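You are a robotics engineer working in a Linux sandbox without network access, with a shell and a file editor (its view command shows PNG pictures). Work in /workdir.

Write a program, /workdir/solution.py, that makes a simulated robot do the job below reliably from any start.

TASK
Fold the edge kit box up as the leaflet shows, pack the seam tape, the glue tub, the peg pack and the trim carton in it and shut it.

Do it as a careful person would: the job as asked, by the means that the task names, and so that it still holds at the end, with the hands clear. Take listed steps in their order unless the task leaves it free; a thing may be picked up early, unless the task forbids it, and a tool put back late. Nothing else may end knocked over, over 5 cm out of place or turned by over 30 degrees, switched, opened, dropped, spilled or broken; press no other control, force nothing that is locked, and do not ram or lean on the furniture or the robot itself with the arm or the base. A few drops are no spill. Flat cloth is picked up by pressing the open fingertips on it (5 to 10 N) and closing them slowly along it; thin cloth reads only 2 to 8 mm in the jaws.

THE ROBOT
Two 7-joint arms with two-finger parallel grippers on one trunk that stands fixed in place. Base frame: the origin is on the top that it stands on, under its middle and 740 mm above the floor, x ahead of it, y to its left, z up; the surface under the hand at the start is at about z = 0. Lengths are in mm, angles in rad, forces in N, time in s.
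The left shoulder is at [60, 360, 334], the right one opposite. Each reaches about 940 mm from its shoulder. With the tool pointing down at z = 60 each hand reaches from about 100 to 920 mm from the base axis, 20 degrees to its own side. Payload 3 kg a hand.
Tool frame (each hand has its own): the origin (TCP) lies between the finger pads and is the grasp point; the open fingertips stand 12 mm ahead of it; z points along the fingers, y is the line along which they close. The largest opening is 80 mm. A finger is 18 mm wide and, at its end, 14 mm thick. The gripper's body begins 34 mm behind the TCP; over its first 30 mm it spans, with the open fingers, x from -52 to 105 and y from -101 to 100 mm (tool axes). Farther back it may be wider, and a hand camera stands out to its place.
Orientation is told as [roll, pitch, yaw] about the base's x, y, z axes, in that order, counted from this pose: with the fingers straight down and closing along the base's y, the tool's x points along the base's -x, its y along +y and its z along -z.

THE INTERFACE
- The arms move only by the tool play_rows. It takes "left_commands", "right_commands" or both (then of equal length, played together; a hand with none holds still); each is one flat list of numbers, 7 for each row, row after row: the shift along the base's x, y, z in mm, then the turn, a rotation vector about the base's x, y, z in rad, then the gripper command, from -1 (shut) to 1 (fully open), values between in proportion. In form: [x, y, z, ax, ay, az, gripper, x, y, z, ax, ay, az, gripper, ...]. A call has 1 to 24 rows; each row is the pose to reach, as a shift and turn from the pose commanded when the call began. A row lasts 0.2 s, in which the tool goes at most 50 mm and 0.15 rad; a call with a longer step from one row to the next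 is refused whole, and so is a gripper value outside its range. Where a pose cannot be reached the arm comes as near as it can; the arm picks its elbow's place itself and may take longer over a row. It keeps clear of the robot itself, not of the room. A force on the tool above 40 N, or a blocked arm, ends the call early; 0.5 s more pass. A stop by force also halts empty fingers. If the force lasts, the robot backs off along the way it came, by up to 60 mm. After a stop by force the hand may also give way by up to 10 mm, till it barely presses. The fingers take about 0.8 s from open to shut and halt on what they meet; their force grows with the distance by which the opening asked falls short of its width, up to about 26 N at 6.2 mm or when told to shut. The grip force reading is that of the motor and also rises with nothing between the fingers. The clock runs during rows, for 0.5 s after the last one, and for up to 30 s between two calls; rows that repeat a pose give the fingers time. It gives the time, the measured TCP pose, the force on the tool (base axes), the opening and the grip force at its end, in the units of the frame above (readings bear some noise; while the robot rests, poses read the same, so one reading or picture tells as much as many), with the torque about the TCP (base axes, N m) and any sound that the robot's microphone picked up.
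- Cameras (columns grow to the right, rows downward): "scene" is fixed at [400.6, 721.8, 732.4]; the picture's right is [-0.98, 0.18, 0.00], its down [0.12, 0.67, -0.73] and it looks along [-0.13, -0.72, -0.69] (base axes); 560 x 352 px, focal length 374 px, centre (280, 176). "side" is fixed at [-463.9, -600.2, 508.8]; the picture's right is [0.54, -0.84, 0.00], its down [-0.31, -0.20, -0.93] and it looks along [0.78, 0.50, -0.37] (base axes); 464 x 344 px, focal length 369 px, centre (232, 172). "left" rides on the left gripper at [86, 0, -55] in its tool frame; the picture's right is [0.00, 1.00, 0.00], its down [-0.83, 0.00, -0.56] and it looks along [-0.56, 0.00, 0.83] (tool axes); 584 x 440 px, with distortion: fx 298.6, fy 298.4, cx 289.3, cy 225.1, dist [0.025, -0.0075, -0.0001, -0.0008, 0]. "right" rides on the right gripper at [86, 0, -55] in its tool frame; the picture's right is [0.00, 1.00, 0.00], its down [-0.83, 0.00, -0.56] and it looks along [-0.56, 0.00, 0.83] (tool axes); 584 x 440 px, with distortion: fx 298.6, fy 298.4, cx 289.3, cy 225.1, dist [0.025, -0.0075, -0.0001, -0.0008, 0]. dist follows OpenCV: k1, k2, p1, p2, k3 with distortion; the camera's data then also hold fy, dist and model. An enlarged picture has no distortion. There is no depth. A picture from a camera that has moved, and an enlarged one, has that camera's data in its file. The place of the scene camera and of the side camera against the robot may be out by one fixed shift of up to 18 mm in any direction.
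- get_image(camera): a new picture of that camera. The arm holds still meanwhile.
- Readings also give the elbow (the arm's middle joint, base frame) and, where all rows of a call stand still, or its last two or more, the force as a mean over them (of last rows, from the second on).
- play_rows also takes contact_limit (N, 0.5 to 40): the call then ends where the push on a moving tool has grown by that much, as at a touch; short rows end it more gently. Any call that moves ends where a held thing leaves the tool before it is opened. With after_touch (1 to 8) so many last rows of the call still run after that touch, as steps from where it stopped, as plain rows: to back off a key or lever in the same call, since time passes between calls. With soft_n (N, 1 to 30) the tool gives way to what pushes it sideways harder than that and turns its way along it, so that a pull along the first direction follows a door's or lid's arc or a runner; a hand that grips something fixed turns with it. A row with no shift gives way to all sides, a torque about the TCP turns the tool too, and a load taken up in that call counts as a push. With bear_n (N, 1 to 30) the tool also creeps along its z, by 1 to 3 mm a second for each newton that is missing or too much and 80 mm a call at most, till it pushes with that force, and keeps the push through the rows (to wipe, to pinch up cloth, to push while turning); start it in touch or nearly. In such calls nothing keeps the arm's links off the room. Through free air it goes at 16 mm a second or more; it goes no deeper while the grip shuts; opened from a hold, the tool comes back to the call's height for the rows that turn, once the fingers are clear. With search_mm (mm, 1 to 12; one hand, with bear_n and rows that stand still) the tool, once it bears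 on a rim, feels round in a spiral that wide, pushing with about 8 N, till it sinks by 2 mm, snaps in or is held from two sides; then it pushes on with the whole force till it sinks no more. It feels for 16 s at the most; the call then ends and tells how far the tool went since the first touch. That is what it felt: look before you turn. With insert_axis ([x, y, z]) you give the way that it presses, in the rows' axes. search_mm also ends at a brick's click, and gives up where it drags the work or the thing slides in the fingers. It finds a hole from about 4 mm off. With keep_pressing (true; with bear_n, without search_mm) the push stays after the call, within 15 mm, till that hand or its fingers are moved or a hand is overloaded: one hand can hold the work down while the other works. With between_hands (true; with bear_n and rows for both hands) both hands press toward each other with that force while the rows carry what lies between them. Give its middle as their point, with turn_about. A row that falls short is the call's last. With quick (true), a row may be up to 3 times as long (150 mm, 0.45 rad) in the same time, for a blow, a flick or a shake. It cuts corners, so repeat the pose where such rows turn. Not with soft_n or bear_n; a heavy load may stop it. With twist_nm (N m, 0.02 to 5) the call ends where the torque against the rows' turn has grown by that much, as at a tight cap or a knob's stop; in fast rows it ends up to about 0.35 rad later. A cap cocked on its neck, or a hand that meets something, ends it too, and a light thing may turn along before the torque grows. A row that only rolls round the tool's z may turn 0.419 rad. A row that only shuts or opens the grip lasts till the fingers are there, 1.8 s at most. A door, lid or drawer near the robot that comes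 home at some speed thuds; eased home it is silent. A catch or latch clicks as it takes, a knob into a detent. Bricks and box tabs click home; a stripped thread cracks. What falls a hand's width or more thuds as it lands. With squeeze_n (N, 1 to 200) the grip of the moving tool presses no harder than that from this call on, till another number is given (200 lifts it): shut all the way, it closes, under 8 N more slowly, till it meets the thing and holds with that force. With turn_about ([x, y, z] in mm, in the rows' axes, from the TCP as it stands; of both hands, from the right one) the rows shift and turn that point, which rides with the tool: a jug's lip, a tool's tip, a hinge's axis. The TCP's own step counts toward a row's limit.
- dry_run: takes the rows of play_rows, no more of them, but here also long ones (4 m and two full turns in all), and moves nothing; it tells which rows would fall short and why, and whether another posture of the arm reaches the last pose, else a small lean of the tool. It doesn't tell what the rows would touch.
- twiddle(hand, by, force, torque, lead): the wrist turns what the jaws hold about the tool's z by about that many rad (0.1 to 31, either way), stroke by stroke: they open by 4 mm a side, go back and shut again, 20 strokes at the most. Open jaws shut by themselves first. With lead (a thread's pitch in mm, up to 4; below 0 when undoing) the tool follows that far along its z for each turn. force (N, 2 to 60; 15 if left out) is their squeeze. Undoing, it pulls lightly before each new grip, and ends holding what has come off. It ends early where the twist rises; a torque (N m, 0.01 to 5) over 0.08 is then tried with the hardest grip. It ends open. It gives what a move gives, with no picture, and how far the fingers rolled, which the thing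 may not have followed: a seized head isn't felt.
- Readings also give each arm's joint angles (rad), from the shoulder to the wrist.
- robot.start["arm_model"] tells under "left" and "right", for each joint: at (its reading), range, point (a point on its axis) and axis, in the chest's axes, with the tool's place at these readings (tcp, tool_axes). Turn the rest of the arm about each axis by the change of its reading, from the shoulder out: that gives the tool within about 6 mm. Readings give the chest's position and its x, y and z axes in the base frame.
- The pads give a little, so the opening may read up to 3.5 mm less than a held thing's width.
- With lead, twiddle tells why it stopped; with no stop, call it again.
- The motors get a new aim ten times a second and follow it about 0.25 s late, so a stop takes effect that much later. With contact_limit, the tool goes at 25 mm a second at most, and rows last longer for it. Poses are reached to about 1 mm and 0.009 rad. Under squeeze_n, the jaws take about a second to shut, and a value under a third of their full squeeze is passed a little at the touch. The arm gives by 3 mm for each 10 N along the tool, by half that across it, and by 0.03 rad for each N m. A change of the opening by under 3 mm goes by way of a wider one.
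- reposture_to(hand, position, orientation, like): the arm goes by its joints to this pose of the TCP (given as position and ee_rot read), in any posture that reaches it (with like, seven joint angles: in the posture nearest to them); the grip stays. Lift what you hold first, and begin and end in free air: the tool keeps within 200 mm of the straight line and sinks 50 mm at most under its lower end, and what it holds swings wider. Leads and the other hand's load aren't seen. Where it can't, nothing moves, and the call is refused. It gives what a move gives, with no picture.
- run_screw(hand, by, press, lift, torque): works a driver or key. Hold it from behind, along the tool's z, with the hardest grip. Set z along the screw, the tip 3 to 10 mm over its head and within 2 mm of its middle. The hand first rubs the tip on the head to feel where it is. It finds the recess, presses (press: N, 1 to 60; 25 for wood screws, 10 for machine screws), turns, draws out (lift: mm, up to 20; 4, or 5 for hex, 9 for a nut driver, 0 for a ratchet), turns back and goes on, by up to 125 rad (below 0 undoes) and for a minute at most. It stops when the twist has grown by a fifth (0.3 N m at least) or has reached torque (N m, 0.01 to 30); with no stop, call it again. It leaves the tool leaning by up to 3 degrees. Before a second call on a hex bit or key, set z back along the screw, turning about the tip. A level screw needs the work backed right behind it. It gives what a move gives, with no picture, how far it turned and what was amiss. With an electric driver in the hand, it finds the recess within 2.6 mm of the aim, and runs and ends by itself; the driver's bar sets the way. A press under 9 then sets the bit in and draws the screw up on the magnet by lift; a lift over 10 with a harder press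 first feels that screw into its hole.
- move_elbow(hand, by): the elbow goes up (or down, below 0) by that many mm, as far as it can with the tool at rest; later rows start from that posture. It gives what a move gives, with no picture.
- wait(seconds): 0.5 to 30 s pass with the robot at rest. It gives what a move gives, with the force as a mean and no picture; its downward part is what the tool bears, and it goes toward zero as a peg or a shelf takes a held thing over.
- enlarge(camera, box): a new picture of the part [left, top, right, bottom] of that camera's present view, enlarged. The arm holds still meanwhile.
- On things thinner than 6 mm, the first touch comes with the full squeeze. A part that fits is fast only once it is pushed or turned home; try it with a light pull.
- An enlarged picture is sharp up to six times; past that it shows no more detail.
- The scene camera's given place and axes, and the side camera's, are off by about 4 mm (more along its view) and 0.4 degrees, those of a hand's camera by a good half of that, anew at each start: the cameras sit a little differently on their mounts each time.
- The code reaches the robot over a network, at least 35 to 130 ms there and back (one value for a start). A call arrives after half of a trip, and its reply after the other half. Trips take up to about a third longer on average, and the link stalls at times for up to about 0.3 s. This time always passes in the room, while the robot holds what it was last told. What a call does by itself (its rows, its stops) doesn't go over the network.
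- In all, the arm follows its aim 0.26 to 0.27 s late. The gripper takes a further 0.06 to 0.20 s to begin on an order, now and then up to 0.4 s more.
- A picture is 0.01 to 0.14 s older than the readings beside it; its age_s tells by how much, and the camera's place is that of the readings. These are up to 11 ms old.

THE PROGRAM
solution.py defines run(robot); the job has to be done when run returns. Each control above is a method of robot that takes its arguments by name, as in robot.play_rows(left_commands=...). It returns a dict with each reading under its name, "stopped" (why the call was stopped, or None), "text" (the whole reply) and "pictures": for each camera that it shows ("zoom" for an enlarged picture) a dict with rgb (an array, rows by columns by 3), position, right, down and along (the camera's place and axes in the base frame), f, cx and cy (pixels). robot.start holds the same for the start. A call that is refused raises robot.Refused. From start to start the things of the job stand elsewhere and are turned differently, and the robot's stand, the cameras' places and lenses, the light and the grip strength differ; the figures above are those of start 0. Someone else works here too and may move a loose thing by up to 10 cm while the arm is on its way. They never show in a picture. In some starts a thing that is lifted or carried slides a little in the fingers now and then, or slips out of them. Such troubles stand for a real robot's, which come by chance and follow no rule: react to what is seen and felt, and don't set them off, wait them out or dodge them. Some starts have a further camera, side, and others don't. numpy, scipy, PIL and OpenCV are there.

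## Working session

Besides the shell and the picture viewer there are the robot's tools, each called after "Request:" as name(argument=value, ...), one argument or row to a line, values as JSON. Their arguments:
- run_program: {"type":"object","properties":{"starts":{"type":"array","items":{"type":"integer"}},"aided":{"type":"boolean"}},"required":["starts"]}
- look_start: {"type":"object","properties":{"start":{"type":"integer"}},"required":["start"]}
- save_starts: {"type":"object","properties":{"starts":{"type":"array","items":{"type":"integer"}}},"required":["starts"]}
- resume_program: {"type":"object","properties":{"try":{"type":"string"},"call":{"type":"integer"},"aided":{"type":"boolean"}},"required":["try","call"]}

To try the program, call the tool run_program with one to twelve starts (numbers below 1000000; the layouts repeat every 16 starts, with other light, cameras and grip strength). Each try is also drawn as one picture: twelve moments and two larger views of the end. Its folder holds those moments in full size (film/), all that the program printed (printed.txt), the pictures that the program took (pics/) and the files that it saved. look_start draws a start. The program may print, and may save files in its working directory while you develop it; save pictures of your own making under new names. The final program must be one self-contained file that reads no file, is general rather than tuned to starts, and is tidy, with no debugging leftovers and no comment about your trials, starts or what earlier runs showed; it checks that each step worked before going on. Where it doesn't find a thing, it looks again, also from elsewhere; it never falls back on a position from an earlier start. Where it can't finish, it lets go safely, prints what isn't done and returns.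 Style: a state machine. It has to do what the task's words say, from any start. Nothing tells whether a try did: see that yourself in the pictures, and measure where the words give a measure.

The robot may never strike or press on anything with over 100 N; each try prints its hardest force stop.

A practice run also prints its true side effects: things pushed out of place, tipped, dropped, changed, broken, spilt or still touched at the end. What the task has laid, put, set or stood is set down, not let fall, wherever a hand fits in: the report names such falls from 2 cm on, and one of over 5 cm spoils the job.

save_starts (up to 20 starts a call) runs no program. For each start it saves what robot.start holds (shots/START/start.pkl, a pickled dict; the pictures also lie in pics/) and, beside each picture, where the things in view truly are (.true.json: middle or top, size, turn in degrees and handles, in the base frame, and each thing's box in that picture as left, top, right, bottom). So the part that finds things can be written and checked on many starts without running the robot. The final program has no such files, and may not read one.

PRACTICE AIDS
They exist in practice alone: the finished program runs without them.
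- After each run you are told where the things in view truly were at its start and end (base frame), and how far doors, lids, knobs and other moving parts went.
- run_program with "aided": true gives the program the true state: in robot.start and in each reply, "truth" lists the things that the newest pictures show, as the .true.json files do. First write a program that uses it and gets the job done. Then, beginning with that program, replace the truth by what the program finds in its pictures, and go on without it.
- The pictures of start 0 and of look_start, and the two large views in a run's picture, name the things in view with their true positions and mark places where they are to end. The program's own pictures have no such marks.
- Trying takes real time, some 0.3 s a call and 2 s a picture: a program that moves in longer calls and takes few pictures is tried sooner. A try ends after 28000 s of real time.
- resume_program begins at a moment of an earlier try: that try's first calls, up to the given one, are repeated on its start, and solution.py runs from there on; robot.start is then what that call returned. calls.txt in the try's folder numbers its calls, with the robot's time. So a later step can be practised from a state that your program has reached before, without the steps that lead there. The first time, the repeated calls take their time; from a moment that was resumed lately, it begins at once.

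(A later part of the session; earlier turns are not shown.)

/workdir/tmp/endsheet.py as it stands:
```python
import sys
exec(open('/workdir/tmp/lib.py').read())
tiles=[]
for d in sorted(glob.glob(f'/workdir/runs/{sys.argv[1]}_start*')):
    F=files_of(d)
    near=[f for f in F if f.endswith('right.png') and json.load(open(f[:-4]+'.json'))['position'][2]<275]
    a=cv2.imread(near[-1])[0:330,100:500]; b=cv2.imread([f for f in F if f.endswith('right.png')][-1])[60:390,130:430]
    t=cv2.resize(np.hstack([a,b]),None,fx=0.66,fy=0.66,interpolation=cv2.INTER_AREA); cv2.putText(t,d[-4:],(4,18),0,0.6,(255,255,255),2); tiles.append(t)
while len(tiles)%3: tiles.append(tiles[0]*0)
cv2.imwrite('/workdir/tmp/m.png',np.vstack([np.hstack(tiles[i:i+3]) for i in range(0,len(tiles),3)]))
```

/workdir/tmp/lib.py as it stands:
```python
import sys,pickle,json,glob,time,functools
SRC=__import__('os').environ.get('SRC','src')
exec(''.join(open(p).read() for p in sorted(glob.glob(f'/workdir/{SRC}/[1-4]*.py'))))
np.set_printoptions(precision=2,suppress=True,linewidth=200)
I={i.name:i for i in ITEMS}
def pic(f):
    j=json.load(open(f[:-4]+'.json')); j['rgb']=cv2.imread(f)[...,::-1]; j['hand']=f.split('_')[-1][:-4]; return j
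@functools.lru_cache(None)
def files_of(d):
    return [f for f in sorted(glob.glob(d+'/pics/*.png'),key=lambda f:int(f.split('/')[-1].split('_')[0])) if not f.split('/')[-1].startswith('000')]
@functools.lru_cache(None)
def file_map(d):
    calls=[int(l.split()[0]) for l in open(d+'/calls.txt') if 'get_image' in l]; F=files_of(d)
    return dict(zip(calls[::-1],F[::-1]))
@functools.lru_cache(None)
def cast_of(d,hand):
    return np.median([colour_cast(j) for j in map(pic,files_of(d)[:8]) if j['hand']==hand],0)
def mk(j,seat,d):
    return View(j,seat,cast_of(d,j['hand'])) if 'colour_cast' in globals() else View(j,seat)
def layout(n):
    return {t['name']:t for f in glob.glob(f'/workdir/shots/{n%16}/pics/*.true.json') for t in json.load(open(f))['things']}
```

Request:
run_program(
  starts=[1012,1013,1014,1015,1016,1017,1018,1019,1024,1025,1026,1027],
)

```text
start 1012: the program ran to its end; ended at 1185 s after 605 calls; force stops 0; side effects: none; picture: runs/094_start1012/film.png
truly, at the start (base frame, mm): edge kit box middle [268.0, 132.0, 2.0], turned 17.0 degrees; seam tape middle [101.0, -47.0, 10.0], turned -33.0 degrees; edge kit box inside top [268.0, 134.0, 3.0], turned 17.0 degrees; glue tub middle [421.0, -131.0, 12.0], turned -4.0 degrees; peg pack middle [264.0, -192.0, 11.0], turned -54.0 degrees; trim carton middle [110.0, -186.0, 10.0], turned -32.0 degrees; box leaflet middle [546.0, 258.0, 133.0], turned -84.0 degrees; fabric bolt middle [414.0, -380.0, 20.0], turned -89.0 degrees; edge kit box right side middle [374.0, 166.0, 2.0], turned to 0.0 degrees (shut 90.0, open 0.0); edge kit box right front ear middle [407.0, 63.0, 2.0], turned to -0.0 degrees (shut 90.0, open 0.0); edge kit box right back ear middle [343.0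, 267.0, 2.0], turned to 0.0 degrees (shut 90.0, open 0.0); edge kit box front wall middle [300.0, 31.0, 2.0], turned to -0.0 degrees (shut 90.0, open 0.0); edge kit box wall top middle [309.0, 4.0, 2.0], turned to -0.0 degrees (shut 90.0, open 0.0); edge kit box inner wall middle [317.0, -22.0, 2.0], turned to 0.0 degrees (shut 90.0, open 0.0); edge kit box right lid wing middle [301.0, 363.0, 2.0], turned to 0.0 degrees (shut 90.0, open 0.0); edge kit box back wall middle [236.0, 234.0, 2.0], turned to -0.0 degrees (shut 90.0, open 0.0)
truly, at the end (base frame, mm): edge kit box middle [315.0, -65.0, 2.0], turned -10.0 degrees; seam tape middle [372.0, -25.0, 13.0], turned -37.0 degrees; edge kit box inside top [315.0, -63.0, 3.0], turned -10.0 degrees; glue tub middle [298.0, -13.0, 15.0], turned -29.0 degrees; peg pack middle [260.0, -77.0, 14.0], turned -99.0 degrees; trim carton middle [328.0, -91.0, 13.0], turned -100.0 degrees; edge kit box wall top middle [302.0, -142.0, 51.0], turned to 89.0 degrees (shut 90.0, open 0.0); edge kit box front wall middle [301.0, -146.0, 26.0], turned to 89.4 degrees (shut 90.0, open 0.0); edge kit box inner wall middle [302.0, -139.0, 27.0], turned to 90.1 degrees (shut 90.0, open 0.0); edge kit box lid flap middle [303.0, -134.0, 27.0], turned to 85.8 degrees (shut 90.0, open 0.0); edge kit box right front ear middle [358.0, -152.0, 26.0], turned to 89.6 degrees (shut 90.0, open 0.0); edge kit box lid middle [316.0, -58.0, 49.0], turned to 93.9 degrees (shut 90.0, open 0.0); edge kit box left front ear middle [245.0, -133.0, 26.0], turned to 89.6 degrees (shut 90.0, open 0.0); edge kit box right lid wing middle [396.0, -74.0, 30.0], turned to 90.0 degrees (shut 90.0, open 0.0); edge kit box right side middle [400.0, -79.0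, 26.0], turned to 89.7 degrees (shut 90.0, open 0.0); edge kit box left lid wing middle [234.0, -47.0, 30.0], turned to 89.3 degrees (shut 90.0, open 0.0)
truly, parts that move: edge kit box right side turns from 90 (shut) to 0 (open) degrees: 0 at the start, 0 to 146.8 on the way, 89.7 at the end; edge kit box right front ear turns from 90 (shut) to 0 (open) degrees: -0 at the start, -27.9 to 140.9 on the way, 89.6 at the end; edge kit box right back ear turns from 90 (shut) to 0 (open) degrees: 0 at the start, -27.9 to 157.4 on the way, 90 at the end; edge kit box front wall turns from 90 (shut) to 0 (open) degrees: -0 at the start, -0 to 90.5 on the way, 89.4 at the end; edge kit box wall top turns from 90 (shut) to 0 (open) degrees: -0 at the start, -0 to 97.4 on the way, 89 at the end; edge kit box inner wall turns from 90 (shut) to 0 (open) degrees: 0 at the start, 0 to 109 on the way, 90.1 at the end; edge kit box right lid wing turns from 90 (shut) to 0 (open) degrees: 0 at the start, 0 to 156.3 on the way, 90 at the end; edge kit box back wall turns from 90 (shut) to 0 (open) degrees: -0 at the start, -0.5 to 90.5 on the way, 87.5 at the end
The box is folded, packed and shut.

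start 1013: the program ran to its end; ended at 1309 s after 660 calls; force stops 0; side effects: none; picture: runs/094_start1013/film.png
truly, at the start (base frame, mm): edge kit box middle [216.0, 161.0, 2.0], turned -8.0 degrees; seam tape middle [202.0, -117.0, 10.0], turned -103.0 degrees; edge kit box inside top [216.0, 163.0, 3.0], turned -8.0 degrees; glue tub middle [91.0, -244.0, 12.0], turned 95.0 degrees; peg pack middle [491.0, -75.0, 11.0], turned -17.0 degrees; trim carton middle [363.0, -182.0, 10.0], turned -42.0 degrees; box leaflet middle [585.0, 271.0, 133.0], turned -90.0 degrees; fabric bolt middle [464.0, -380.0, 20.0], turned -89.0 degrees; edge kit box right side middle [326.0, 147.0, 2.0], turned to 0.0 degrees (shut 90.0, open 0.0); edge kit box right front ear middle [312.0, 40.0, 2.0], turned to -0.0 degrees (shut 90.0, open 0.0); edge kit box right back ear middle [340.0, 252.0, 2.0], turned to 0.0 degrees (shut 90.0, open 0.0); edge kit box front wall middle [202.0, 56.0, 2.0], turned to -0.0 degrees (shut 90.0, open 0.0); edge kit box right lid wing middle [344.0, 357.0, 2.0], turned to 0.0 degrees (shut 90.0, open 0.0)
truly, at the end (base frame, mm): edge kit box middle [316.0, -67.0, 2.0], turned -9.0 degrees; seam tape middle [372.0, -27.0, 13.0], turned -108.0 degrees; edge kit box inside top [316.0, -66.0, 3.0], turned -9.0 degrees; glue tub middle [301.0, -13.0, 15.0], turned 85.0 degrees; peg pack middle [263.0, -79.0, 14.0], turned -99.0 degrees; trim carton middle [332.0, -92.0, 13.0], turned -99.0 degrees; edge kit box wall top middle [304.0, -145.0, 51.0], turned to 88.8 degrees (shut 90.0, open 0.0); edge kit box front wall middle [303.0, -148.0, 26.0], turned to 89.4 degrees (shut 90.0, open 0.0); edge kit box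 inner wall middle [304.0, -141.0, 27.0], turned to 90.4 degrees (shut 90.0, open 0.0); edge kit box lid flap middle [305.0, -136.0, 24.0], turned to 84.8 degrees (shut 90.0, open 0.0); edge kit box lid middle [317.0, -60.0, 47.0], turned to 94.9 degrees (shut 90.0, open 0.0); edge kit box right front ear middle [361.0, -154.0, 26.0], turned to 89.6 degrees (shut 90.0, open 0.0); edge kit box left front ear middle [247.0, -136.0, 26.0], turned to 89.6 degrees (shut 90.0, open 0.0); edge kit box right lid wing middle [398.0, -75.0, 28.0], turned to 89.7 degrees (shut 90.0, open 0.0); edge kit box right side middle [402.0, -81.0, 26.0], turned to 89.7 degrees (shut 90.0, open 0.0); edge kit box left lid wing middle [235.0, -50.0, 28.0], turned to 88.5 degrees (shut 90.0, open 0.0)
truly, parts that move: edge kit box right side turns from 90 (shut) to 0 (open) degrees: 0 at the start, 0 to 146.9 on the way, 89.7 at the end; edge kit box right front ear turns from 90 (shut) to 0 (open) degrees: -0 at the start, -28.3 to 141.6 on the way, 89.6 at the end; edge kit box right back ear turns from 90 (shut) to 0 (open) degrees: 0 at the start, -28.3 to 159.9 on the way, 89.3 at the end; edge kit box front wall turns from 90 (shut) to 0 (open) degrees: -0 at the start, -0 to 90.5 on the way, 89.4 at the end; edge kit box right lid wing turns from 90 (shut) to 0 (open) degrees: 0 at the start, 0 to 156.5 on the way, 89.7 at the end; edge kit box back wall turns from 90 (shut) to 0 (open) degrees: -0 at the start, -0.3 to 90.5 on the way, 87.6 at the end; edge kit box wall top turns from 90 (shut) to 0 (open) degrees: -0 at the start, -0 to 97.5 on the way, 88.8 at the end; edge kit box inner wall turns from 90 (shut) to 0 (open) degrees: 0 at the start, 0 to 108.5 on the way, 90.4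 at the end
Could not clear the table: stopped in row 13 (right hand): the held thing left the tool; the commanded pose is now the measured one.
Could not clear the table: stopped in row 9 (right hand): the held thing left the tool; the commanded pose is now the measured one.
Could not fold up the left side: stopped in row 18 (right hand): the held thing left the tool; the commanded pose is now the measured one.
The box is folded, packed and shut.

start 1014: the program ran to its end; ended at 1212 s after 608 calls; force stops 0; side effects: none; picture: runs/094_start1014/film.png
truly, at the start (base frame, mm): edge kit box middle [248.0, -240.0, 2.0], turned 24.0 degrees; seam tape middle [192.0, -581.0, 10.0], turned 39.0 degrees; edge kit box inside top [247.0, -238.0, 3.0], turned 24.0 degrees; glue tub middle [450.0, -432.0, 12.0], turned -145.0 degrees; peg pack middle [79.0, -573.0, 11.0], turned -171.0 degrees; trim carton middle [317.0, -471.0, 10.0], turned -146.0 degrees; box leaflet middle [600.0, -224.0, 133.0], turned -91.0 degrees; edge kit box right side middle [350.0, -195.0, 2.0], turned to 0.0 degrees (shut 90.0, open 0.0); edge kit box right back ear middle [307.0, -98.0, 2.0], turned to 0.0 degrees (shut 90.0, open 0.0); edge kit box right front ear middle [393.0, -293.0, 2.0], turned to -0.0 degrees (shut 90.0, open 0.0)
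truly, at the end (base frame, mm): edge kit box middle [316.0, -66.0, 2.0], turned -9.0 degrees; seam tape middle [371.0, -31.0, 13.0], turned 21.0 degrees; edge kit box inside top [316.0, -64.0, 3.0], turned -9.0 degrees; glue tub middle [300.0, -13.0, 15.0], turned -110.0 degrees; peg pack middle [263.0, -79.0, 14.0], turned -99.0 degrees; trim carton middle [331.0, -92.0, 13.0], turned -100.0 degrees; edge kit box wall top middle [303.0, -143.0, 51.0], turned to 89.3 degrees (shut 90.0, open 0.0); edge kit box front wall middle [302.0, -146.0, 26.0], turned to 89.4 degrees (shut 90.0, open 0.0); edge kit box inner wall middle [304.0, -139.0, 26.0], turned to 89.9 degrees (shut 90.0, open 0.0); edge kit box lid flap middle [304.0, -135.0, 26.0], turned to 85.5 degrees (shut 90.0, open 0.0); edge kit box lid middle [317.0, -59.0, 48.0], turned to 94.2 degrees (shut 90.0, open 0.0); edge kit box right front ear middle [360.0, -152.0, 26.0], turned to 89.6 degrees (shut 90.0, open 0.0); edge kit box left front ear middle [246.0, -134.0, 26.0], turned to 89.6 degrees (shut 90.0, open 0.0); edge kit box right lid wing middle [397.0, -75.0, 29.0], turned to 89.8 degrees (shut 90.0, open 0.0); edge kit box right side middle [401.0, -80.0, 26.0], turned to 89.8 degrees (shut 90.0, open 0.0); edge kit box left lid wing middle [235.0, -48.0, 29.0], turned to 90.0 degrees (shut 90.0, open 0.0)
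truly, parts that move: edge kit box right side turns from 90 (shut) to 0 (open) degrees: 0 at the start, 0 to 149.3 on the way, 89.8 at the end; edge kit box right back ear turns from 90 (shut) to 0 (open) degrees: 0 at the start, -38.4 to 159 on the way, 89.3 at the end; edge kit box right front ear turns from 90 (shut) to 0 (open) degrees: -0 at the start, -38.4 to 143.1 on the way, 89.6 at the end; edge kit box front wall turns from 90 (shut) to 0 (open) degrees: -0 at the start, -0 to 90.5 on the way, 89.4 at the end; edge kit box wall top turns from 90 (shut) to 0 (open) degrees: -0 at the start, -0 to 97.3 on the way, 89.3 at the end; edge kit box inner wall turns from 90 (shut) to 0 (open) degrees: 0 at the start, 0 to 111.2 on the way, 89.9 at the end; edge kit box right lid wing turns from 90 (shut) to 0 (open) degrees: 0 at the start, 0 to 156.7 on the way, 89.8 at the end; edge kit box left front ear turns from 90 (shut) to 0 (open) degrees: -0 at the start, -33.5 to 141.5 on the way, 89.6 at the end
Could not pack the peg pack: stopped in row 20 (right hand): the held thing left the tool; the commanded pose is now the measured one.
The box is folded, packed and shut.

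start 1015: the program ran to its end; ended at 1094 s after 542 calls; force stops 0; side effects: none; picture: runs/094_start1015/film.png
truly, at the start (base frame, mm): edge kit box middle [325.0, 174.0, 2.0], turned 36.0 degrees; seam tape middle [364.0, -192.0, 10.0], turned -130.0 degrees; edge kit box inside top [324.0, 175.0, 3.0], turned 36.0 degrees; glue tub middle [245.0, -118.0, 12.0], turned 60.0 degrees; peg pack middle [118.0, -54.0, 11.0], turned 159.0 degrees; trim carton middle [212.0, -17.0, 10.0], turned 72.0 degrees; box leaflet middle [608.0, 180.0, 133.0], turned -90.0 degrees; edge kit box right side middle [414.0, 240.0, 2.0], turned to 0.0 degrees (shut 90.0, open 0.0); edge kit box right front ear middle [478.0, 153.0, 2.0], turned to -0.0 degrees (shut 90.0, open 0.0); fabric bolt middle [464.0, -380.0, 20.0], turned -89.0 degrees; edge kit box right back ear middle [351.0, 325.0, 2.0], turned to 0.0 degrees (shut 90.0, open 0.0); edge kit box front wall middle [388.0, 88.0, 2.0], turned to -0.0 degrees (shut 90.0, open 0.0); edge kit box wall top middle [404.0, 66.0, 2.0], turned to -0.0 degrees (shut 90.0, open 0.0); edge kit box inner wall middle [420.0, 44.0, 2.0], turned to 0.0 degrees (shut 90.0, open 0.0); edge kit box back wall middle [262.0, 259.0, 2.0], turned to -0.0 degrees (shut 90.0, open 0.0); edge kit box right lid wing middle [281.0, 403.0, 2.0], turned to 0.0 degrees (shut 90.0, open 0.0)
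truly, at the end (base frame, mm): edge kit box middle [313.0, -65.0, 2.0], turned -9.0 degrees; seam tape middle [368.0, -25.0, 13.0], turned -130.0 degrees; edge kit box inside top [314.0, -64.0, 3.0], turned -9.0 degrees; glue tub middle [297.0, -13.0, 15.0], turned 52.0 degrees; peg pack middle [260.0, -77.0, 14.0], turned 80.0 degrees; trim carton middle [326.0, -91.0, 13.0], turned 81.0 degrees; edge kit box wall top middle [300.0, -143.0, 51.0], turned to 90.2 degrees (shut 90.0, open 0.0); edge kit box front wall middle [300.0, -146.0, 26.0], turned to 89.4 degrees (shut 90.0, open 0.0); edge kit box inner wall middle [301.0, -139.0, 26.0], turned to 89.0 degrees (shut 90.0, open 0.0); edge kit box lid flap middle [302.0, -135.0, 27.0], turned to 85.8 degrees (shut 90.0, open 0.0); edge kit box lid middle [314.0, -58.0, 49.0], turned to 93.9 degrees (shut 90.0, open 0.0); edge kit box right front ear middle [357.0, -152.0, 26.0], turned to 89.6 degrees (shut 90.0, open 0.0); edge kit box left front ear middle [244.0, -133.0, 26.0], turned to 89.6 degrees (shut 90.0, open 0.0); edge kit box right lid wing middle [395.0, -74.0, 30.0], turned to 89.9 degrees (shut 90.0, open 0.0); edge kit box right side middle [399.0, -80.0, 26.0], turned to 89.6 degrees (shut 90.0, open 0.0); edge kit box left lid wing middle [233.0, -48.0, 30.0], turned to 90.2 degrees (shut 90.0, open 0.0)
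truly, parts that move: edge kit box right side turns from 90 (shut) to 0 (open) degrees: 0 at the start, 0 to 147 on the way, 89.6 at the end; edge kit box right front ear turns from 90 (shut) to 0 (open) degrees: -0 at the start, -28.5 to 138.7 on the way, 89.6 at the end; edge kit box right back ear turns from 90 (shut) to 0 (open) degrees: 0 at the start, -28.5 to 157.3 on the way, 90 at the end; edge kit box front wall turns from 90 (shut) to 0 (open) degrees: -0 at the start, -0 to 90.5 on the way, 89.4 at the end; edge kit box wall top turns from 90 (shut) to 0 (open) degrees: -0 at the start, -0 to 97.5 on the way, 90.2 at the end; edge kit box inner wall turns from 90 (shut) to 0 (open) degrees: 0 at the start, 0 to 107.8 on the way, 89 at the end; edge kit box back wall turns from 90 (shut) to 0 (open) degrees: -0 at the start, -0.5 to 90.5 on the way, 87.5 at the end; edge kit box right lid wing turns from 90 (shut) to 0 (open) degrees: 0 at the start, 0 to 159.1 on the way, 89.9 at the end
The box is folded, packed and shut.

start 1016: the program ran to its end; ended at 1300 s after 654 calls; force stops 0; side effects: none; picture: runs/094_start1016/film.png
truly, at the start (base frame, mm): edge kit box middle [211.0, 160.0, 2.0], turned 6.0 degrees; seam tape middle [334.0, -270.0, 10.0], turned -30.0 degrees; edge kit box inside top [210.0, 161.0, 3.0], turned 6.0 degrees; glue tub middle [98.0, -51.0, 12.0], turned 179.0 degrees; peg pack middle [213.0, -150.0, 11.0], turned 180.0 degrees; trim carton middle [59.0, -200.0, 10.0], turned -179.0 degrees; box leaflet middle [567.0, 170.0, 133.0], turned -90.0 degrees; fabric bolt middle [414.0, -430.0, 20.0], turned -89.0 degrees; edge kit box right side middle [321.0, 172.0, 2.0], turned to 0.0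 degrees (shut 90.0, open 0.0); edge kit box right back ear middle [309.0, 277.0, 2.0], turned to 0.0 degrees (shut 90.0, open 0.0); edge kit box right front ear middle [333.0, 65.0, 2.0], turned to -0.0 degrees (shut 90.0, open 0.0)
truly, at the end (base frame, mm): edge kit box middle [314.0, -61.0, 2.0], turned -9.0 degrees; glue tub middle [299.0, -9.0, 15.0], turned 170.0 degrees; peg pack middle [261.0, -72.0, 14.0], turned -99.0 degrees; trim carton middle [329.0, -86.0, 13.0], turned -99.0 degrees; edge kit box wall top middle [302.0, -138.0, 51.0], turned to 90.8 degrees (shut 90.0, open 0.0); edge kit box front wall middle [301.0, -141.0, 26.0], turned to 89.4 degrees (shut 90.0, open 0.0); edge kit box lid flap middle [303.0, -130.0, 27.0], turned to 86.0 degrees (shut 90.0, open 0.0); edge kit box inner wall middle [302.0, -134.0, 26.0], turned to 88.4 degrees (shut 90.0, open 0.0); edge kit box right front ear middle [358.0, -147.0, 26.0], turned to 89.6 degrees (shut 90.0, open 0.0); edge kit box lid middle [316.0, -54.0, 49.0], turned to 93.7 degrees (shut 90.0, open 0.0); edge kit box left front ear middle [246.0, -129.0, 25.0], turned to 89.6 degrees (shut 90.0, open 0.0); edge kit box right lid wing middle [396.0, -70.0, 30.0], turned to 90.1 degrees (shut 90.0, open 0.0); edge kit box right side middle [400.0, -75.0, 26.0], turned to 89.9 degrees (shut 90.0, open 0.0); edge kit box left lid wing middle [234.0, -43.0, 30.0], turned to 90.8 degrees (shut 90.0, open 0.0); edge kit box left side middle [230.0, -47.0, 26.0], turned to 91.3 degrees (shut 90.0, open 0.0); edge kit box back wall middle [328.0, 21.0, 26.0], turned to 87.5 degrees (shut 90.0, open 0.0)
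truly, parts that move: edge kit box right side turns from 90 (shut) to 0 (open) degrees: 0 at the start, 0 to 149.7 on the way, 89.9 at the end; edge kit box right back ear turns from 90 (shut) to 0 (open) degrees: 0 at the start, -40.2 to 157 on the way, 90.1 at the end; edge kit box right front ear turns from 90 (shut) to 0 (open) degrees: -0 at the start, -40.2 to 139.9 on the way, 89.6 at the end; edge kit box front wall turns from 90 (shut) to 0 (open) degrees: -0 at the start, -0 to 90.5 on the way, 89.4 at the end; edge kit box wall top turns from 90 (shut) to 0 (open) degrees: -0 at the start, -0 to 97.5 on the way, 90.8 at the end; edge kit box inner wall turns from 90 (shut) to 0 (open) degrees: 0 at the start, 0 to 109.3 on the way, 88.4 at the end; edge kit box back wall turns from 90 (shut) to 0 (open) degrees: -0 at the start, -0.5 to 90.5 on the way, 87.5 at the end; edge kit box right lid wing turns from 90 (shut) to 0 (open) degrees: 0 at the start, 0 to 155.1 on the way, 90.1 at the end
Could not clear the table: the seam tape is not between the fingers.
Could not clear the table: stopped in row 10 (right hand): the held thing left the tool; the commanded pose is now the measured one.
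The box is folded, packed and shut.

start 1017: the program ran to its end; ended at 1179 s after 609 calls; force stops 0; side effects: none; picture: runs/094_start1017/film.png
truly, at the start (base frame, mm): edge kit box middle [355.0, 158.0, 2.0], turned -9.0 degrees; seam tape middle [393.0, -189.0, 10.0], turned 35.0 degrees; edge kit box inside top [355.0, 160.0, 3.0], turned -9.0 degrees; glue tub middle [332.0, -286.0, 12.0], turned 26.0 degrees; peg pack middle [301.0, -153.0, 11.0], turned 79.0 degrees; trim carton middle [148.0, -3.0, 10.0], turned 108.0 degrees; box leaflet middle [594.0, 137.0, 133.0], turned -96.0 degrees; fabric bolt middle [464.0, -430.0, 20.0], turned -89.0 degrees; edge kit box right back ear middle [481.0, 246.0, 2.0], turned to 0.0 degrees (shut 90.0, open 0.0); edge kit box right front ear middle [449.0, 35.0, 2.0], turned to -0.0 degrees (shut 90.0, open 0.0); edge kit box right lid wing middle [487.0, 351.0, 2.0], turned to 0.0 degrees (shut 90.0, open 0.0); edge kit box right side middle [465.0, 141.0, 2.0], turned to 0.0 degrees (shut 90.0, open 0.0); edge kit box inner wall middle [331.0, -2.0, 2.0], turned to 0.0 degrees (shut 90.0, open 0.0); edge kit box wall top middle [335.0, 25.0, 2.0], turned to -0.0 degrees (shut 90.0, open 0.0); edge kit box back wall middle [371.0, 263.0, 2.0], turned to -0.0 degrees (shut 90.0, open 0.0); edge kit box lid middle [386.0, 363.0, 2.0], turned to 0.0 degrees (shut 90.0, open 0.0)
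truly, at the end (base frame, mm): edge kit box middle [315.0, -60.0, 2.0], turned -9.0 degrees; seam tape middle [370.0, -24.0, 13.0], turned 51.0 degrees; edge kit box inside top [315.0, -59.0, 3.0], turned -9.0 degrees; glue tub middle [298.0, -9.0, 15.0], turned 18.0 degrees; peg pack middle [262.0, -72.0, 14.0], turned 81.0 degrees; trim carton middle [329.0, -87.0, 13.0], turned 81.0 degrees; edge kit box wall top middle [303.0, -138.0, 51.0], turned to 89.3 degrees (shut 90.0, open 0.0); edge kit box front wall middle [302.0, -141.0, 26.0], turned to 89.4 degrees (shut 90.0, open 0.0); edge kit box inner wall middle [303.0, -134.0, 26.0], turned to 89.8 degrees (shut 90.0, open 0.0); edge kit box lid flap middle [304.0, -130.0, 24.0], turned to 84.8 degrees (shut 90.0, open 0.0); edge kit box right front ear middle [359.0, -147.0, 26.0], turned to 89.6 degrees (shut 90.0, open 0.0); edge kit box lid middle [316.0, -54.0, 47.0], turned to 94.9 degrees (shut 90.0, open 0.0); edge kit box left front ear middle [247.0, -129.0, 25.0], turned to 89.6 degrees (shut 90.0, open 0.0); edge kit box right lid wing middle [397.0, -68.0, 28.0], turned to 89.7 degrees (shut 90.0, open 0.0); edge kit box right side middle [400.0, -74.0, 26.0], turned to 90.0 degrees (shut 90.0, open 0.0); edge kit box left lid wing middle [235.0, -43.0, 28.0], turned to 91.4 degrees (shut 90.0, open 0.0)
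truly, parts that move: edge kit box right back ear turns from 90 (shut) to 0 (open) degrees: 0 at the start, -28.3 to 156.9 on the way, 90 at the end; edge kit box right front ear turns from 90 (shut) to 0 (open) degrees: -0 at the start, -28.3 to 140.5 on the way, 89.6 at the end; edge kit box right lid wing turns from 90 (shut) to 0 (open) degrees: 0 at the start, 0 to 156.4 on the way, 89.7 at the end; edge kit box right side turns from 90 (shut) to 0 (open) degrees: 0 at the start, 0 to 146.9 on the way, 90 at the end; edge kit box inner wall turns from 90 (shut) to 0 (open) degrees: 0 at the start, 0 to 107.2 on the way, 89.8 at the end; edge kit box wall top turns from 90 (shut) to 0 (open) degrees: -0 at the start, -0 to 98 on the way, 89.3 at the end; edge kit box back wall turns from 90 (shut) to 0 (open) degrees: -0 at the start, -0.5 to 90.5 on the way, 87.6 at the end; edge kit box lid turns from 90 (shut) to 0 (open) degrees: 0 at the start, -1 to 94.9 on the way, 94.9 at the end
Could not clear the table: the glue tub is not between the fingers.
Could not clear the table: stopped in row 8 (right hand): the held thing left the tool; the commanded pose is now the measured one.
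The box is folded, packed and shut.

start 1018: the program ran to its end; ended at 1214 s after 622 calls; force stops 0; side effects: none; picture: runs/094_start1018/film.png
truly, at the start (base frame, mm): edge kit box middle [215.0, 172.0, 2.0], turned -2.0 degrees; seam tape middle [43.0, -121.0, 10.0], turned 37.0 degrees; edge kit box inside top [215.0, 174.0, 3.0], turned -2.0 degrees; glue tub middle [254.0, -109.0, 12.0], turned -107.0 degrees; peg pack middle [298.0, -269.0, 11.0], turned -113.0 degrees; trim carton middle [3.0, -223.0, 10.0], turned 152.0 degrees; fabric bolt middle [414.0, -430.0, 20.0], turned -89.0 degrees; box leaflet middle [520.0, 246.0, 133.0], turned -80.0 degrees; edge kit box right front ear middle [322.0, 61.0, 2.0], turned to -0.0 degrees (shut 90.0, open 0.0); edge kit box right side middle [326.0, 169.0, 2.0], turned to 0.0 degrees (shut 90.0, open 0.0); edge kit box right back ear middle [329.0, 275.0, 2.0], turned to 0.0 degrees (shut 90.0, open 0.0)
truly, at the end (base frame, mm): edge kit box middle [315.0, -63.0, 2.0], turned -9.0 degrees; seam tape middle [369.0, -27.0, 13.0], turned 21.0 degrees; edge kit box inside top [315.0, -61.0, 3.0], turned -9.0 degrees; glue tub middle [299.0, -13.0, 15.0], turned -101.0 degrees; peg pack middle [262.0, -78.0, 14.0], turned -99.0 degrees; trim carton middle [329.0, -89.0, 13.0], turned 81.0 degrees; edge kit box wall top middle [303.0, -141.0, 51.0], turned to 89.9 degrees (shut 90.0, open 0.0); edge kit box front wall middle [302.0, -144.0, 26.0], turned to 89.4 degrees (shut 90.0, open 0.0); edge kit box inner wall middle [303.0, -137.0, 26.0], turned to 89.3 degrees (shut 90.0, open 0.0); edge kit box lid flap middle [304.0, -132.0, 26.0], turned to 85.6 degrees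 (shut 90.0, open 0.0); edge kit box right front ear middle [359.0, -149.0, 26.0], turned to 89.6 degrees (shut 90.0, open 0.0); edge kit box lid middle [316.0, -56.0, 48.0], turned to 94.1 degrees (shut 90.0, open 0.0); edge kit box left front ear middle [246.0, -132.0, 26.0], turned to 89.6 degrees (shut 90.0, open 0.0); edge kit box right lid wing middle [397.0, -71.0, 29.0], turned to 89.8 degrees (shut 90.0, open 0.0); edge kit box right side middle [401.0, -77.0, 26.0], turned to 89.5 degrees (shut 90.0, open 0.0); edge kit box left lid wing middle [235.0, -46.0, 29.0], turned to 90.1 degrees (shut 90.0, open 0.0)
truly, parts that move: edge kit box right front ear turns from 90 (shut) to 0 (open) degrees: -0 at the start, -34.7 to 140.2 on the way, 89.6 at the end; edge kit box right side turns from 90 (shut) to 0 (open) degrees: 0 at the start, 0 to 148.4 on the way, 89.5 at the end; edge kit box right back ear turns from 90 (shut) to 0 (open) degrees: 0 at the start, -34.7 to 157.6 on the way, 90.4 at the end; edge kit box front wall turns from 90 (shut) to 0 (open) degrees: -0 at the start, -0 to 90.5 on the way, 89.4 at the end; edge kit box wall top turns from 90 (shut) to 0 (open) degrees: -0 at the start, -0 to 97.5 on the way, 89.9 at the end; edge kit box back wall turns from 90 (shut) to 0 (open) degrees: -0 at the start, -0.7 to 90.5 on the way, 87.5 at the end; edge kit box inner wall turns from 90 (shut) to 0 (open) degrees: 0 at the start, 0 to 109 on the way, 89.3 at the end; edge kit box right lid wing turns from 90 (shut) to 0 (open) degrees: 0 at the start, 0 to 156.3 on the way, 89.8 at the end
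Could not clear the table: stopped in row 18 (right hand): the held thing left the tool; the commanded pose is now the measured one.
The box is folded, packed and shut.

start 1019: the program ran to its end; ended at 1143 s after 585 calls; force stops 0; side effects: none; picture: runs/094_start1019/film.png
truly, at the start (base frame, mm): edge kit box middle [210.0, 52.0, 2.0], turned 14.0 degrees; seam tape middle [384.0, -320.0, 10.0], turned 88.0 degrees; edge kit box inside top [210.0, 54.0, 3.0], turned 14.0 degrees; glue tub middle [221.0, -271.0, 12.0], turned 27.0 degrees; peg pack middle [321.0, -193.0, 11.0], turned -77.0 degrees; trim carton middle [433.0, -158.0, 10.0], turned -101.0 degrees; box leaflet middle [579.0, 142.0, 133.0], turned -98.0 degrees; fabric bolt middle [464.0, -480.0, 20.0], turned -89.0 degrees; edge kit box right front ear middle [343.0, -26.0, 2.0], turned to -0.0 degrees (shut 90.0, open 0.0); edge kit box right side middle [318.0, 78.0, 2.0], turned to 0.0 degrees (shut 90.0, open 0.0); edge kit box right back ear middle [293.0, 181.0, 2.0], turned to 0.0 degrees (shut 90.0, open 0.0); edge kit box front wall middle [235.0, -51.0, 2.0], turned to -0.0 degrees (shut 90.0, open 0.0); edge kit box wall top middle [242.0, -78.0, 2.0], turned to -0.0 degrees (shut 90.0, open 0.0); edge kit box inner wall middle [248.0, -105.0, 2.0], turned to 0.0 degrees (shut 90.0, open 0.0)
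truly, at the end (base frame, mm): edge kit box middle [319.0, -62.0, 2.0], turned -9.0 degrees; seam tape middle [376.0, -25.0, 13.0], turned 81.0 degrees; edge kit box wall top middle [306.0, -139.0, 51.0], turned to 89.8 degrees (shut 90.0, open 0.0); edge kit box lid flap middle [307.0, -131.0, 30.0], turned to 86.8 degrees (shut 90.0, open 0.0); edge kit box front wall middle [306.0, -143.0, 26.0], turned to 89.4 degrees (shut 90.0, open 0.0); edge kit box inner wall middle [307.0, -136.0, 26.0], turned to 89.3 degrees (shut 90.0, open 0.0); edge kit box lid middle [320.0, -55.0, 50.0], turned to 92.9 degrees (shut 90.0, open 0.0); edge kit box left front ear middle [250.0, -130.0, 25.0], turned to 89.6 degrees (shut 90.0, open 0.0); edge kit box right lid wing middle [400.0, -71.0, 31.0], turned to 89.6 degrees (shut 90.0, open 0.0); edge kit box right side middle [404.0, -76.0, 26.0], turned to 89.8 degrees (shut 90.0, open 0.0); edge kit box left lid wing middle [239.0, -45.0, 31.0], turned to 90.5 degrees (shut 90.0, open 0.0); edge kit box left side middle [234.0, -48.0, 26.0], turned to 91.4 degrees (shut 90.0, open 0.0); edge kit box left back ear middle [274.0, 25.0, 25.0], turned to 89.5 degrees (shut 90.0, open 0.0); edge kit box back wall middle [332.0, 20.0, 26.0], turned to 87.4 degrees (shut 90.0, open 0.0); edge kit box right back ear middle [390.0, 6.0, 26.0], turned to 89.4 degrees (shut 90.0, open 0.0); box leaflet middle [579.0, 142.0, 133.0], turned -98.0 degrees
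truly, parts that move: edge kit box right front ear turns from 90 (shut) to 0 (open) degrees: -0 at the start, -37.5 to 142.3 on the way, 89.6 at the end; edge kit box right side turns from 90 (shut) to 0 (open) degrees: 0 at the start, 0 to 149 on the way, 89.8 at the end; edge kit box right back ear turns from 90 (shut) to 0 (open) degrees: 0 at the start, -37.5 to 159.3 on the way, 89.4 at the end; edge kit box front wall turns from 90 (shut) to 0 (open) degrees: -0 at the start, -0 to 90.5 on the way, 89.4 at the end; edge kit box wall top turns from 90 (shut) to 0 (open) degrees: -0 at the start, -0 to 97.4 on the way, 89.8 at the end; edge kit box inner wall turns from 90 (shut) to 0 (open) degrees: 0 at the start, 0 to 106.6 on the way, 89.3 at the end; edge kit box right lid wing turns from 90 (shut) to 0 (open) degrees: 0 at the start, 0 to 156 on the way, 89.6 at the end; edge kit box back wall turns from 90 (shut) to 0 (open) degrees: -0 at the start, -0.7 to 90.5 on the way, 87.4 at the end
Could not pack the trim carton: a finger came down on something beside the trim carton.
The box is folded, packed and shut.

start 1024: the program ran to its end; ended at 1198 s after 593 calls; force stops 0; side effects: none; picture: runs/094_start1024/film.png
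truly, at the start (base frame, mm): edge kit box middle [216.0, 85.0, 2.0], turned 27.0 degrees; seam tape middle [191.0, -189.0, 10.0], turned -6.0 degrees; edge kit box inside top [215.0, 87.0, 3.0], turned 27.0 degrees; glue tub middle [266.0, -281.0, 12.0], turned -82.0 degrees; peg pack middle [83.0, -235.0, 11.0], turned 92.0 degrees; trim carton middle [406.0, -227.0, 10.0], turned 148.0 degrees; box leaflet middle [580.0, 83.0, 133.0], turned -99.0 degrees; fabric bolt middle [464.0, -480.0, 20.0], turned -89.0 degrees; edge kit box right front ear middle [363.0, 40.0, 2.0], turned to -0.0 degrees (shut 90.0, open 0.0); edge kit box inner wall middle [289.0, -59.0, 2.0], turned to 0.0 degrees (shut 90.0, open 0.0); edge kit box right side middle [315.0, 135.0, 2.0], turned to 0.0 degrees (shut 90.0, open 0.0); edge kit box wall top middle [276.0, -34.0, 2.0], turned to -0.0 degrees (shut 90.0, open 0.0); edge kit box front wall middle [264.0, -10.0, 2.0], turned to -0.0 degrees (shut 90.0, open 0.0)
truly, at the end (base frame, mm): edge kit box middle [318.0, -61.0, 2.0], turned -8.0 degrees; seam tape middle [372.0, -21.0, 13.0], turned -8.0 degrees; edge kit box inside top [318.0, -59.0, 3.0], turned -8.0 degrees; glue tub middle [300.0, -9.0, 15.0], turned -105.0 degrees; peg pack middle [265.0, -74.0, 14.0], turned 81.0 degrees; trim carton middle [332.0, -86.0, 13.0], turned 82.0 degrees; edge kit box wall top middle [306.0, -138.0, 51.0], turned to 89.9 degrees (shut 90.0, open 0.0); edge kit box lid flap middle [308.0, -130.0, 29.0], turned to 86.6 degrees (shut 90.0, open 0.0); edge kit box front wall middle [306.0, -142.0, 26.0], turned to 89.4 degrees (shut 90.0, open 0.0); edge kit box inner wall middle [307.0, -135.0, 26.0], turned to 89.3 degrees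 (shut 90.0, open 0.0); edge kit box lid middle [319.0, -54.0, 50.0], turned to 93.1 degrees (shut 90.0, open 0.0); edge kit box right front ear middle [363.0, -146.0, 26.0], turned to 89.6 degrees (shut 90.0, open 0.0); edge kit box left front ear middle [250.0, -130.0, 25.0], turned to 89.6 degrees (shut 90.0, open 0.0); edge kit box right lid wing middle [399.0, -68.0, 31.0], turned to 89.7 degrees (shut 90.0, open 0.0); edge kit box right side middle [403.0, -73.0, 26.0], turned to 89.4 degrees (shut 90.0, open 0.0); edge kit box left lid wing middle [237.0, -45.0, 31.0], turned to 91.2 degrees (shut 90.0, open 0.0)
truly, parts that move: edge kit box right front ear turns from 90 (shut) to 0 (open) degrees: -0 at the start, -31.6 to 140.2 on the way, 89.6 at the end; edge kit box inner wall turns from 90 (shut) to 0 (open) degrees: 0 at the start, 0 to 109.5 on the way, 89.3 at the end; edge kit box right side turns from 90 (shut) to 0 (open) degrees: 0 at the start, 0 to 147.7 on the way, 89.4 at the end; edge kit box wall top turns from 90 (shut) to 0 (open) degrees: -0 at the start, -0 to 97.5 on the way, 89.9 at the end; edge kit box front wall turns from 90 (shut) to 0 (open) degrees: -0 at the start, -0 to 90.5 on the way, 89.4 at the end; edge kit box right back ear turns from 90 (shut) to 0 (open) degrees: 0 at the start, -31.5 to 158.3 on the way, 90.5 at the end; edge kit box back wall turns from 90 (shut) to 0 (open) degrees: -0 at the start, -0.4 to 90.5 on the way, 87.4 at the end; edge kit box right lid wing turns from 90 (shut) to 0 (open) degrees: 0 at the start, 0 to 156.9 on the way, 89.7 at the end
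The box is folded, packed and shut.

start 1025: the program ran to its end; ended at 1090 s after 516 calls; force stops 0; side effects: none; picture: runs/094_start1025/film.png
truly, at the start (base frame, mm): edge kit box middle [246.0, -175.0, 2.0], turned 19.0 degrees; seam tape middle [248.0, -511.0, 10.0], turned 173.0 degrees; edge kit box inside top [245.0, -173.0, 3.0], turned 19.0 degrees; glue tub middle [141.0, -576.0, 12.0], turned -8.0 degrees; peg pack middle [412.0, -487.0, 11.0], turned 135.0 degrees; trim carton middle [255.0, -629.0, 10.0], turned 100.0 degrees; box leaflet middle [570.0, -217.0, 133.0], turned -91.0 degrees; edge kit box right back ear middle [316.0, -39.0, 2.0], turned to 0.0 degrees (shut 90.0, open 0.0); edge kit box right side middle [351.0, -138.0, 2.0], turned to 0.0 degrees (shut 90.0, open 0.0); edge kit box right front ear middle [386.0, -240.0, 2.0], turned to -0.0 degrees (shut 90.0, open 0.0); edge kit box right lid wing middle [272.0, 57.0, 2.0], turned to 0.0 degrees (shut 90.0, open 0.0); edge kit box back wall middle [211.0, -75.0, 2.0], turned to -0.0 degrees (shut 90.0, open 0.0); edge kit box lid middle [178.0, 21.0, 2.0], turned to 0.0 degrees (shut 90.0, open 0.0)
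truly, at the end (base frame, mm): edge kit box middle [315.0, -61.0, 2.0], turned -9.0 degrees; seam tape middle [370.0, -22.0, 13.0], turned 171.0 degrees; edge kit box inside top [315.0, -60.0, 3.0], turned -9.0 degrees; glue tub middle [299.0, -10.0, 15.0], turned -17.0 degrees; peg pack middle [262.0, -74.0, 14.0], turned 81.0 degrees; trim carton middle [330.0, -87.0, 13.0], turned 81.0 degrees; edge kit box wall top middle [302.0, -139.0, 51.0], turned to 89.8 degrees (shut 90.0, open 0.0); edge kit box front wall middle [302.0, -142.0, 26.0], turned to 89.4 degrees (shut 90.0, open 0.0); edge kit box inner wall middle [303.0, -135.0, 26.0], turned to 89.3 degrees (shut 90.0, open 0.0); edge kit box lid flap middle [304.0, -130.0, 26.0], turned to 85.5 degrees (shut 90.0, open 0.0); edge kit box right front ear middle [359.0, -148.0, 26.0], turned to 89.6 degrees (shut 90.0, open 0.0); edge kit box lid middle [316.0, -54.0, 48.0], turned to 94.2 degrees (shut 90.0, open 0.0); edge kit box left front ear middle [246.0, -130.0, 25.0], turned to 89.6 degrees (shut 90.0, open 0.0); edge kit box right lid wing middle [397.0, -70.0, 29.0], turned to 89.7 degrees (shut 90.0, open 0.0); edge kit box right side middle [401.0, -75.0, 26.0], turned to 89.6 degrees (shut 90.0, open 0.0); edge kit box left lid wing middle [235.0, -44.0, 29.0], turned to 90.4 degrees (shut 90.0, open 0.0)
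truly, parts that move: edge kit box right back ear turns from 90 (shut) to 0 (open) degrees: 0 at the start, -34.5 to 157.2 on the way, 90.2 at the end; edge kit box right side turns from 90 (shut) to 0 (open) degrees: 0 at the start, 0 to 148.3 on the way, 89.6 at the end; edge kit box right front ear turns from 90 (shut) to 0 (open) degrees: -0 at the start, -34.6 to 140.2 on the way, 89.6 at the end; edge kit box right lid wing turns from 90 (shut) to 0 (open) degrees: 0 at the start, 0 to 157.6 on the way, 89.7 at the end; edge kit box back wall turns from 90 (shut) to 0 (open) degrees: -0 at the start, -0.6 to 90.5 on the way, 87.5 at the end; edge kit box lid turns from 90 (shut) to 0 (open) degrees: 0 at the start, -1 to 94.2 on the way, 94.2 at the end; edge kit box inner wall turns from 90 (shut) to 0 (open) degrees: 0 at the start, 0 to 109.7 on the way, 89.3 at the end; edge kit box wall top turns from 90 (shut) to 0 (open) degrees: -0 at the start, -0 to 97.4 on the way, 89.8 at the end
The box is folded, packed and shut.

start 1026: the program ran to its end; ended at 1159 s after 575 calls; force stops 0; side effects: none; picture: runs/094_start1026/film.png
truly, at the start (base frame, mm): edge kit box middle [215.0, 113.0, 2.0], turned -25.0 degrees; seam tape middle [340.0, -171.0, 10.0], turned -112.0 degrees; edge kit box inside top [215.0, 114.0, 3.0], turned -25.0 degrees; glue tub middle [84.0, -198.0, 12.0], turned -74.0 degrees; peg pack middle [410.0, -301.0, 11.0], turned -171.0 degrees; trim carton middle [230.0, -270.0, 10.0], turned -180.0 degrees; fabric bolt middle [464.0, -480.0, 20.0], turned -89.0 degrees; box leaflet middle [577.0, 42.0, 133.0], turned -88.0 degrees
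truly, at the end (base frame, mm): edge kit box middle [316.0, -61.0, 2.0], turned -9.0 degrees; glue tub middle [300.0, -9.0, 15.0], turned -83.0 degrees; peg pack middle [263.0, -72.0, 14.0], turned -99.0 degrees; edge kit box wall top middle [303.0, -139.0, 51.0], turned to 90.9 degrees (shut 90.0, open 0.0); edge kit box front wall middle [303.0, -142.0, 26.0], turned to 89.4 degrees (shut 90.0, open 0.0); edge kit box inner wall middle [304.0, -135.0, 26.0], turned to 88.3 degrees (shut 90.0, open 0.0); edge kit box lid flap middle [305.0, -130.0, 25.0], turned to 85.2 degrees (shut 90.0, open 0.0); edge kit box lid middle [317.0, -54.0, 48.0], turned to 94.5 degrees (shut 90.0, open 0.0); edge kit box right lid wing middle [398.0, -70.0, 29.0], turned to 89.8 degrees (shut 90.0, open 0.0); edge kit box right side middle [401.0, -75.0, 26.0], turned to 89.7 degrees (shut 90.0, open 0.0); edge kit box left lid wing middle [235.0, -43.0, 29.0], turned to 89.5 degrees (shut 90.0, open 0.0); edge kit box left side middle [231.0, -47.0, 26.0], turned to 91.4 degrees (shut 90.0, open 0.0); edge kit box back wall middle [329.0, 20.0, 26.0], turned to 87.5 degrees (shut 90.0, open 0.0); edge kit box left back ear middle [271.0, 26.0, 25.0], turned to 89.5 degrees (shut 90.0, open 0.0); edge kit box right back ear middle [387.0, 7.0, 26.0], turned to 89.4 degrees (shut 90.0, open 0.0); box leaflet middle [577.0, 42.0, 133.0], turned -88.0 degrees
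truly, parts that move: edge kit box right back ear turns from 90 (shut) to 0 (open) degrees: 0 at the start, -43.4 to 157.5 on the way, 89.4 at the end; edge kit box right lid wing turns from 90 (shut) to 0 (open) degrees: 0 at the start, 0 to 156.2 on the way, 89.8 at the end; edge kit box right side turns from 90 (shut) to 0 (open) degrees: 0 at the start, 0 to 150.5 on the way, 89.7 at the end; edge kit box back wall turns from 90 (shut) to 0 (open) degrees: -0 at the start, -0.5 to 90.5 on the way, 87.5 at the end; edge kit box lid turns from 90 (shut) to 0 (open) degrees: 0 at the start, -1 to 94.5 on the way, 94.5 at the end; edge kit box right front ear turns from 90 (shut) to 0 (open) degrees: -0 at the start, -43.4 to 140.2 on the way, 89.6 at the end; edge kit box lid flap turns from 90 (shut) to 0 (open) degrees: 0 at the start, 0 to 107.1 on the way, 85.2 at the end; edge kit box left back ear turns from 90 (shut) to 0 (open) degrees: 0 at the start, -33.2 to 156.4 on the way, 89.5 at the end
The box is folded, packed and shut.

start 1027: the program ran to its end; ended at 1167 s after 592 calls; force stops 0; side effects: none; picture: runs/094_start1027/film.png
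truly, at the start (base frame, mm): edge kit box middle [210.0, 135.0, 2.0], turned 2.0 degrees; seam tape middle [400.0, -66.0, 10.0], turned -66.0 degrees; edge kit box inside top [210.0, 136.0, 3.0], turned 2.0 degrees; glue tub middle [193.0, -132.0, 12.0], turned -114.0 degrees; peg pack middle [88.0, -177.0, 11.0], turned -46.0 degrees; trim carton middle [286.0, -130.0, 10.0], turned 150.0 degrees; fabric bolt middle [464.0, -380.0, 20.0], turned -89.0 degrees; box leaflet middle [596.0, 262.0, 133.0], turned -84.0 degrees; edge kit box right side middle [321.0, 139.0, 2.0], turned to 0.0 degrees (shut 90.0, open 0.0); edge kit box right front ear middle [325.0, 31.0, 2.0], turned to -0.0 degrees (shut 90.0, open 0.0)
truly, at the end (base frame, mm): edge kit box middle [314.0, -65.0, 2.0], turned -9.0 degrees; seam tape middle [371.0, -24.0, 13.0], turned -99.0 degrees; edge kit box inside top [314.0, -63.0, 3.0], turned -9.0 degrees; glue tub middle [299.0, -11.0, 15.0], turned -138.0 degrees; peg pack middle [261.0, -77.0, 14.0], turned -99.0 degrees; trim carton middle [328.0, -90.0, 13.0], turned 82.0 degrees; edge kit box wall top middle [301.0, -142.0, 51.0], turned to 89.3 degrees (shut 90.0, open 0.0); edge kit box front wall middle [301.0, -145.0, 26.0], turned to 89.4 degrees (shut 90.0, open 0.0); edge kit box inner wall middle [302.0, -138.0, 26.0], turned to 89.9 degrees (shut 90.0, open 0.0); edge kit box lid flap middle [303.0, -134.0, 27.0], turned to 85.9 degrees (shut 90.0, open 0.0); edge kit box right front ear middle [358.0, -151.0, 26.0], turned to 89.6 degrees (shut 90.0, open 0.0); edge kit box lid middle [315.0, -58.0, 49.0], turned to 93.8 degrees (shut 90.0, open 0.0); edge kit box left front ear middle [245.0, -133.0, 26.0], turned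 to 89.6 degrees (shut 90.0, open 0.0); edge kit box right lid wing middle [396.0, -74.0, 30.0], turned to 89.5 degrees (shut 90.0, open 0.0); edge kit box right side middle [400.0, -79.0, 26.0], turned to 89.8 degrees (shut 90.0, open 0.0); edge kit box left lid wing middle [234.0, -47.0, 30.0], turned to 91.9 degrees (shut 90.0, open 0.0)
truly, parts that move: edge kit box right side turns from 90 (shut) to 0 (open) degrees: 0 at the start, 0 to 149.8 on the way, 89.8 at the end; edge kit box right front ear turns from 90 (shut) to 0 (open) degrees: -0 at the start, -40.6 to 141.7 on the way, 89.6 at the end; edge kit box right back ear turns from 90 (shut) to 0 (open) degrees: 0 at the start, -40.5 to 157.5 on the way, 90.1 at the end; edge kit box back wall turns from 90 (shut) to 0 (open) degrees: -0 at the start, -0.2 to 90.5 on the way, 87.5 at the end; edge kit box right lid wing turns from 90 (shut) to 0 (open) degrees: 0 at the start, 0 to 154.8 on the way, 89.5 at the end; edge kit box front wall turns from 90 (shut) to 0 (open) degrees: -0 at the start, -0 to 90.5 on the way, 89.4 at the end; edge kit box wall top turns from 90 (shut) to 0 (open) degrees: -0 at the start, -0 to 97.3 on the way, 89.3 at the end; edge kit box inner wall turns from 90 (shut) to 0 (open) degrees: 0 at the start, 0 to 104 on the way, 89.9 at the end
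The box is folded, packed and shut.
```

```bash
cd /workdir && cmp solution.py tmp/solution_094.py && echo same && python3 tmp/endsheet.py 094 && ls -la tmp/m.png && ls runs | tail -15
```

```text
same
-rw-r--r-- 1 agent agent 1662181 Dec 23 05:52 tmp/m.png
091_start252
092_start242
093_start242
094_start1012
094_start1013
094_start1014
094_start1015
094_start1016
094_start1017
094_start1018
094_start1019
094_start1024
094_start1025
094_start1026
094_start1027
```

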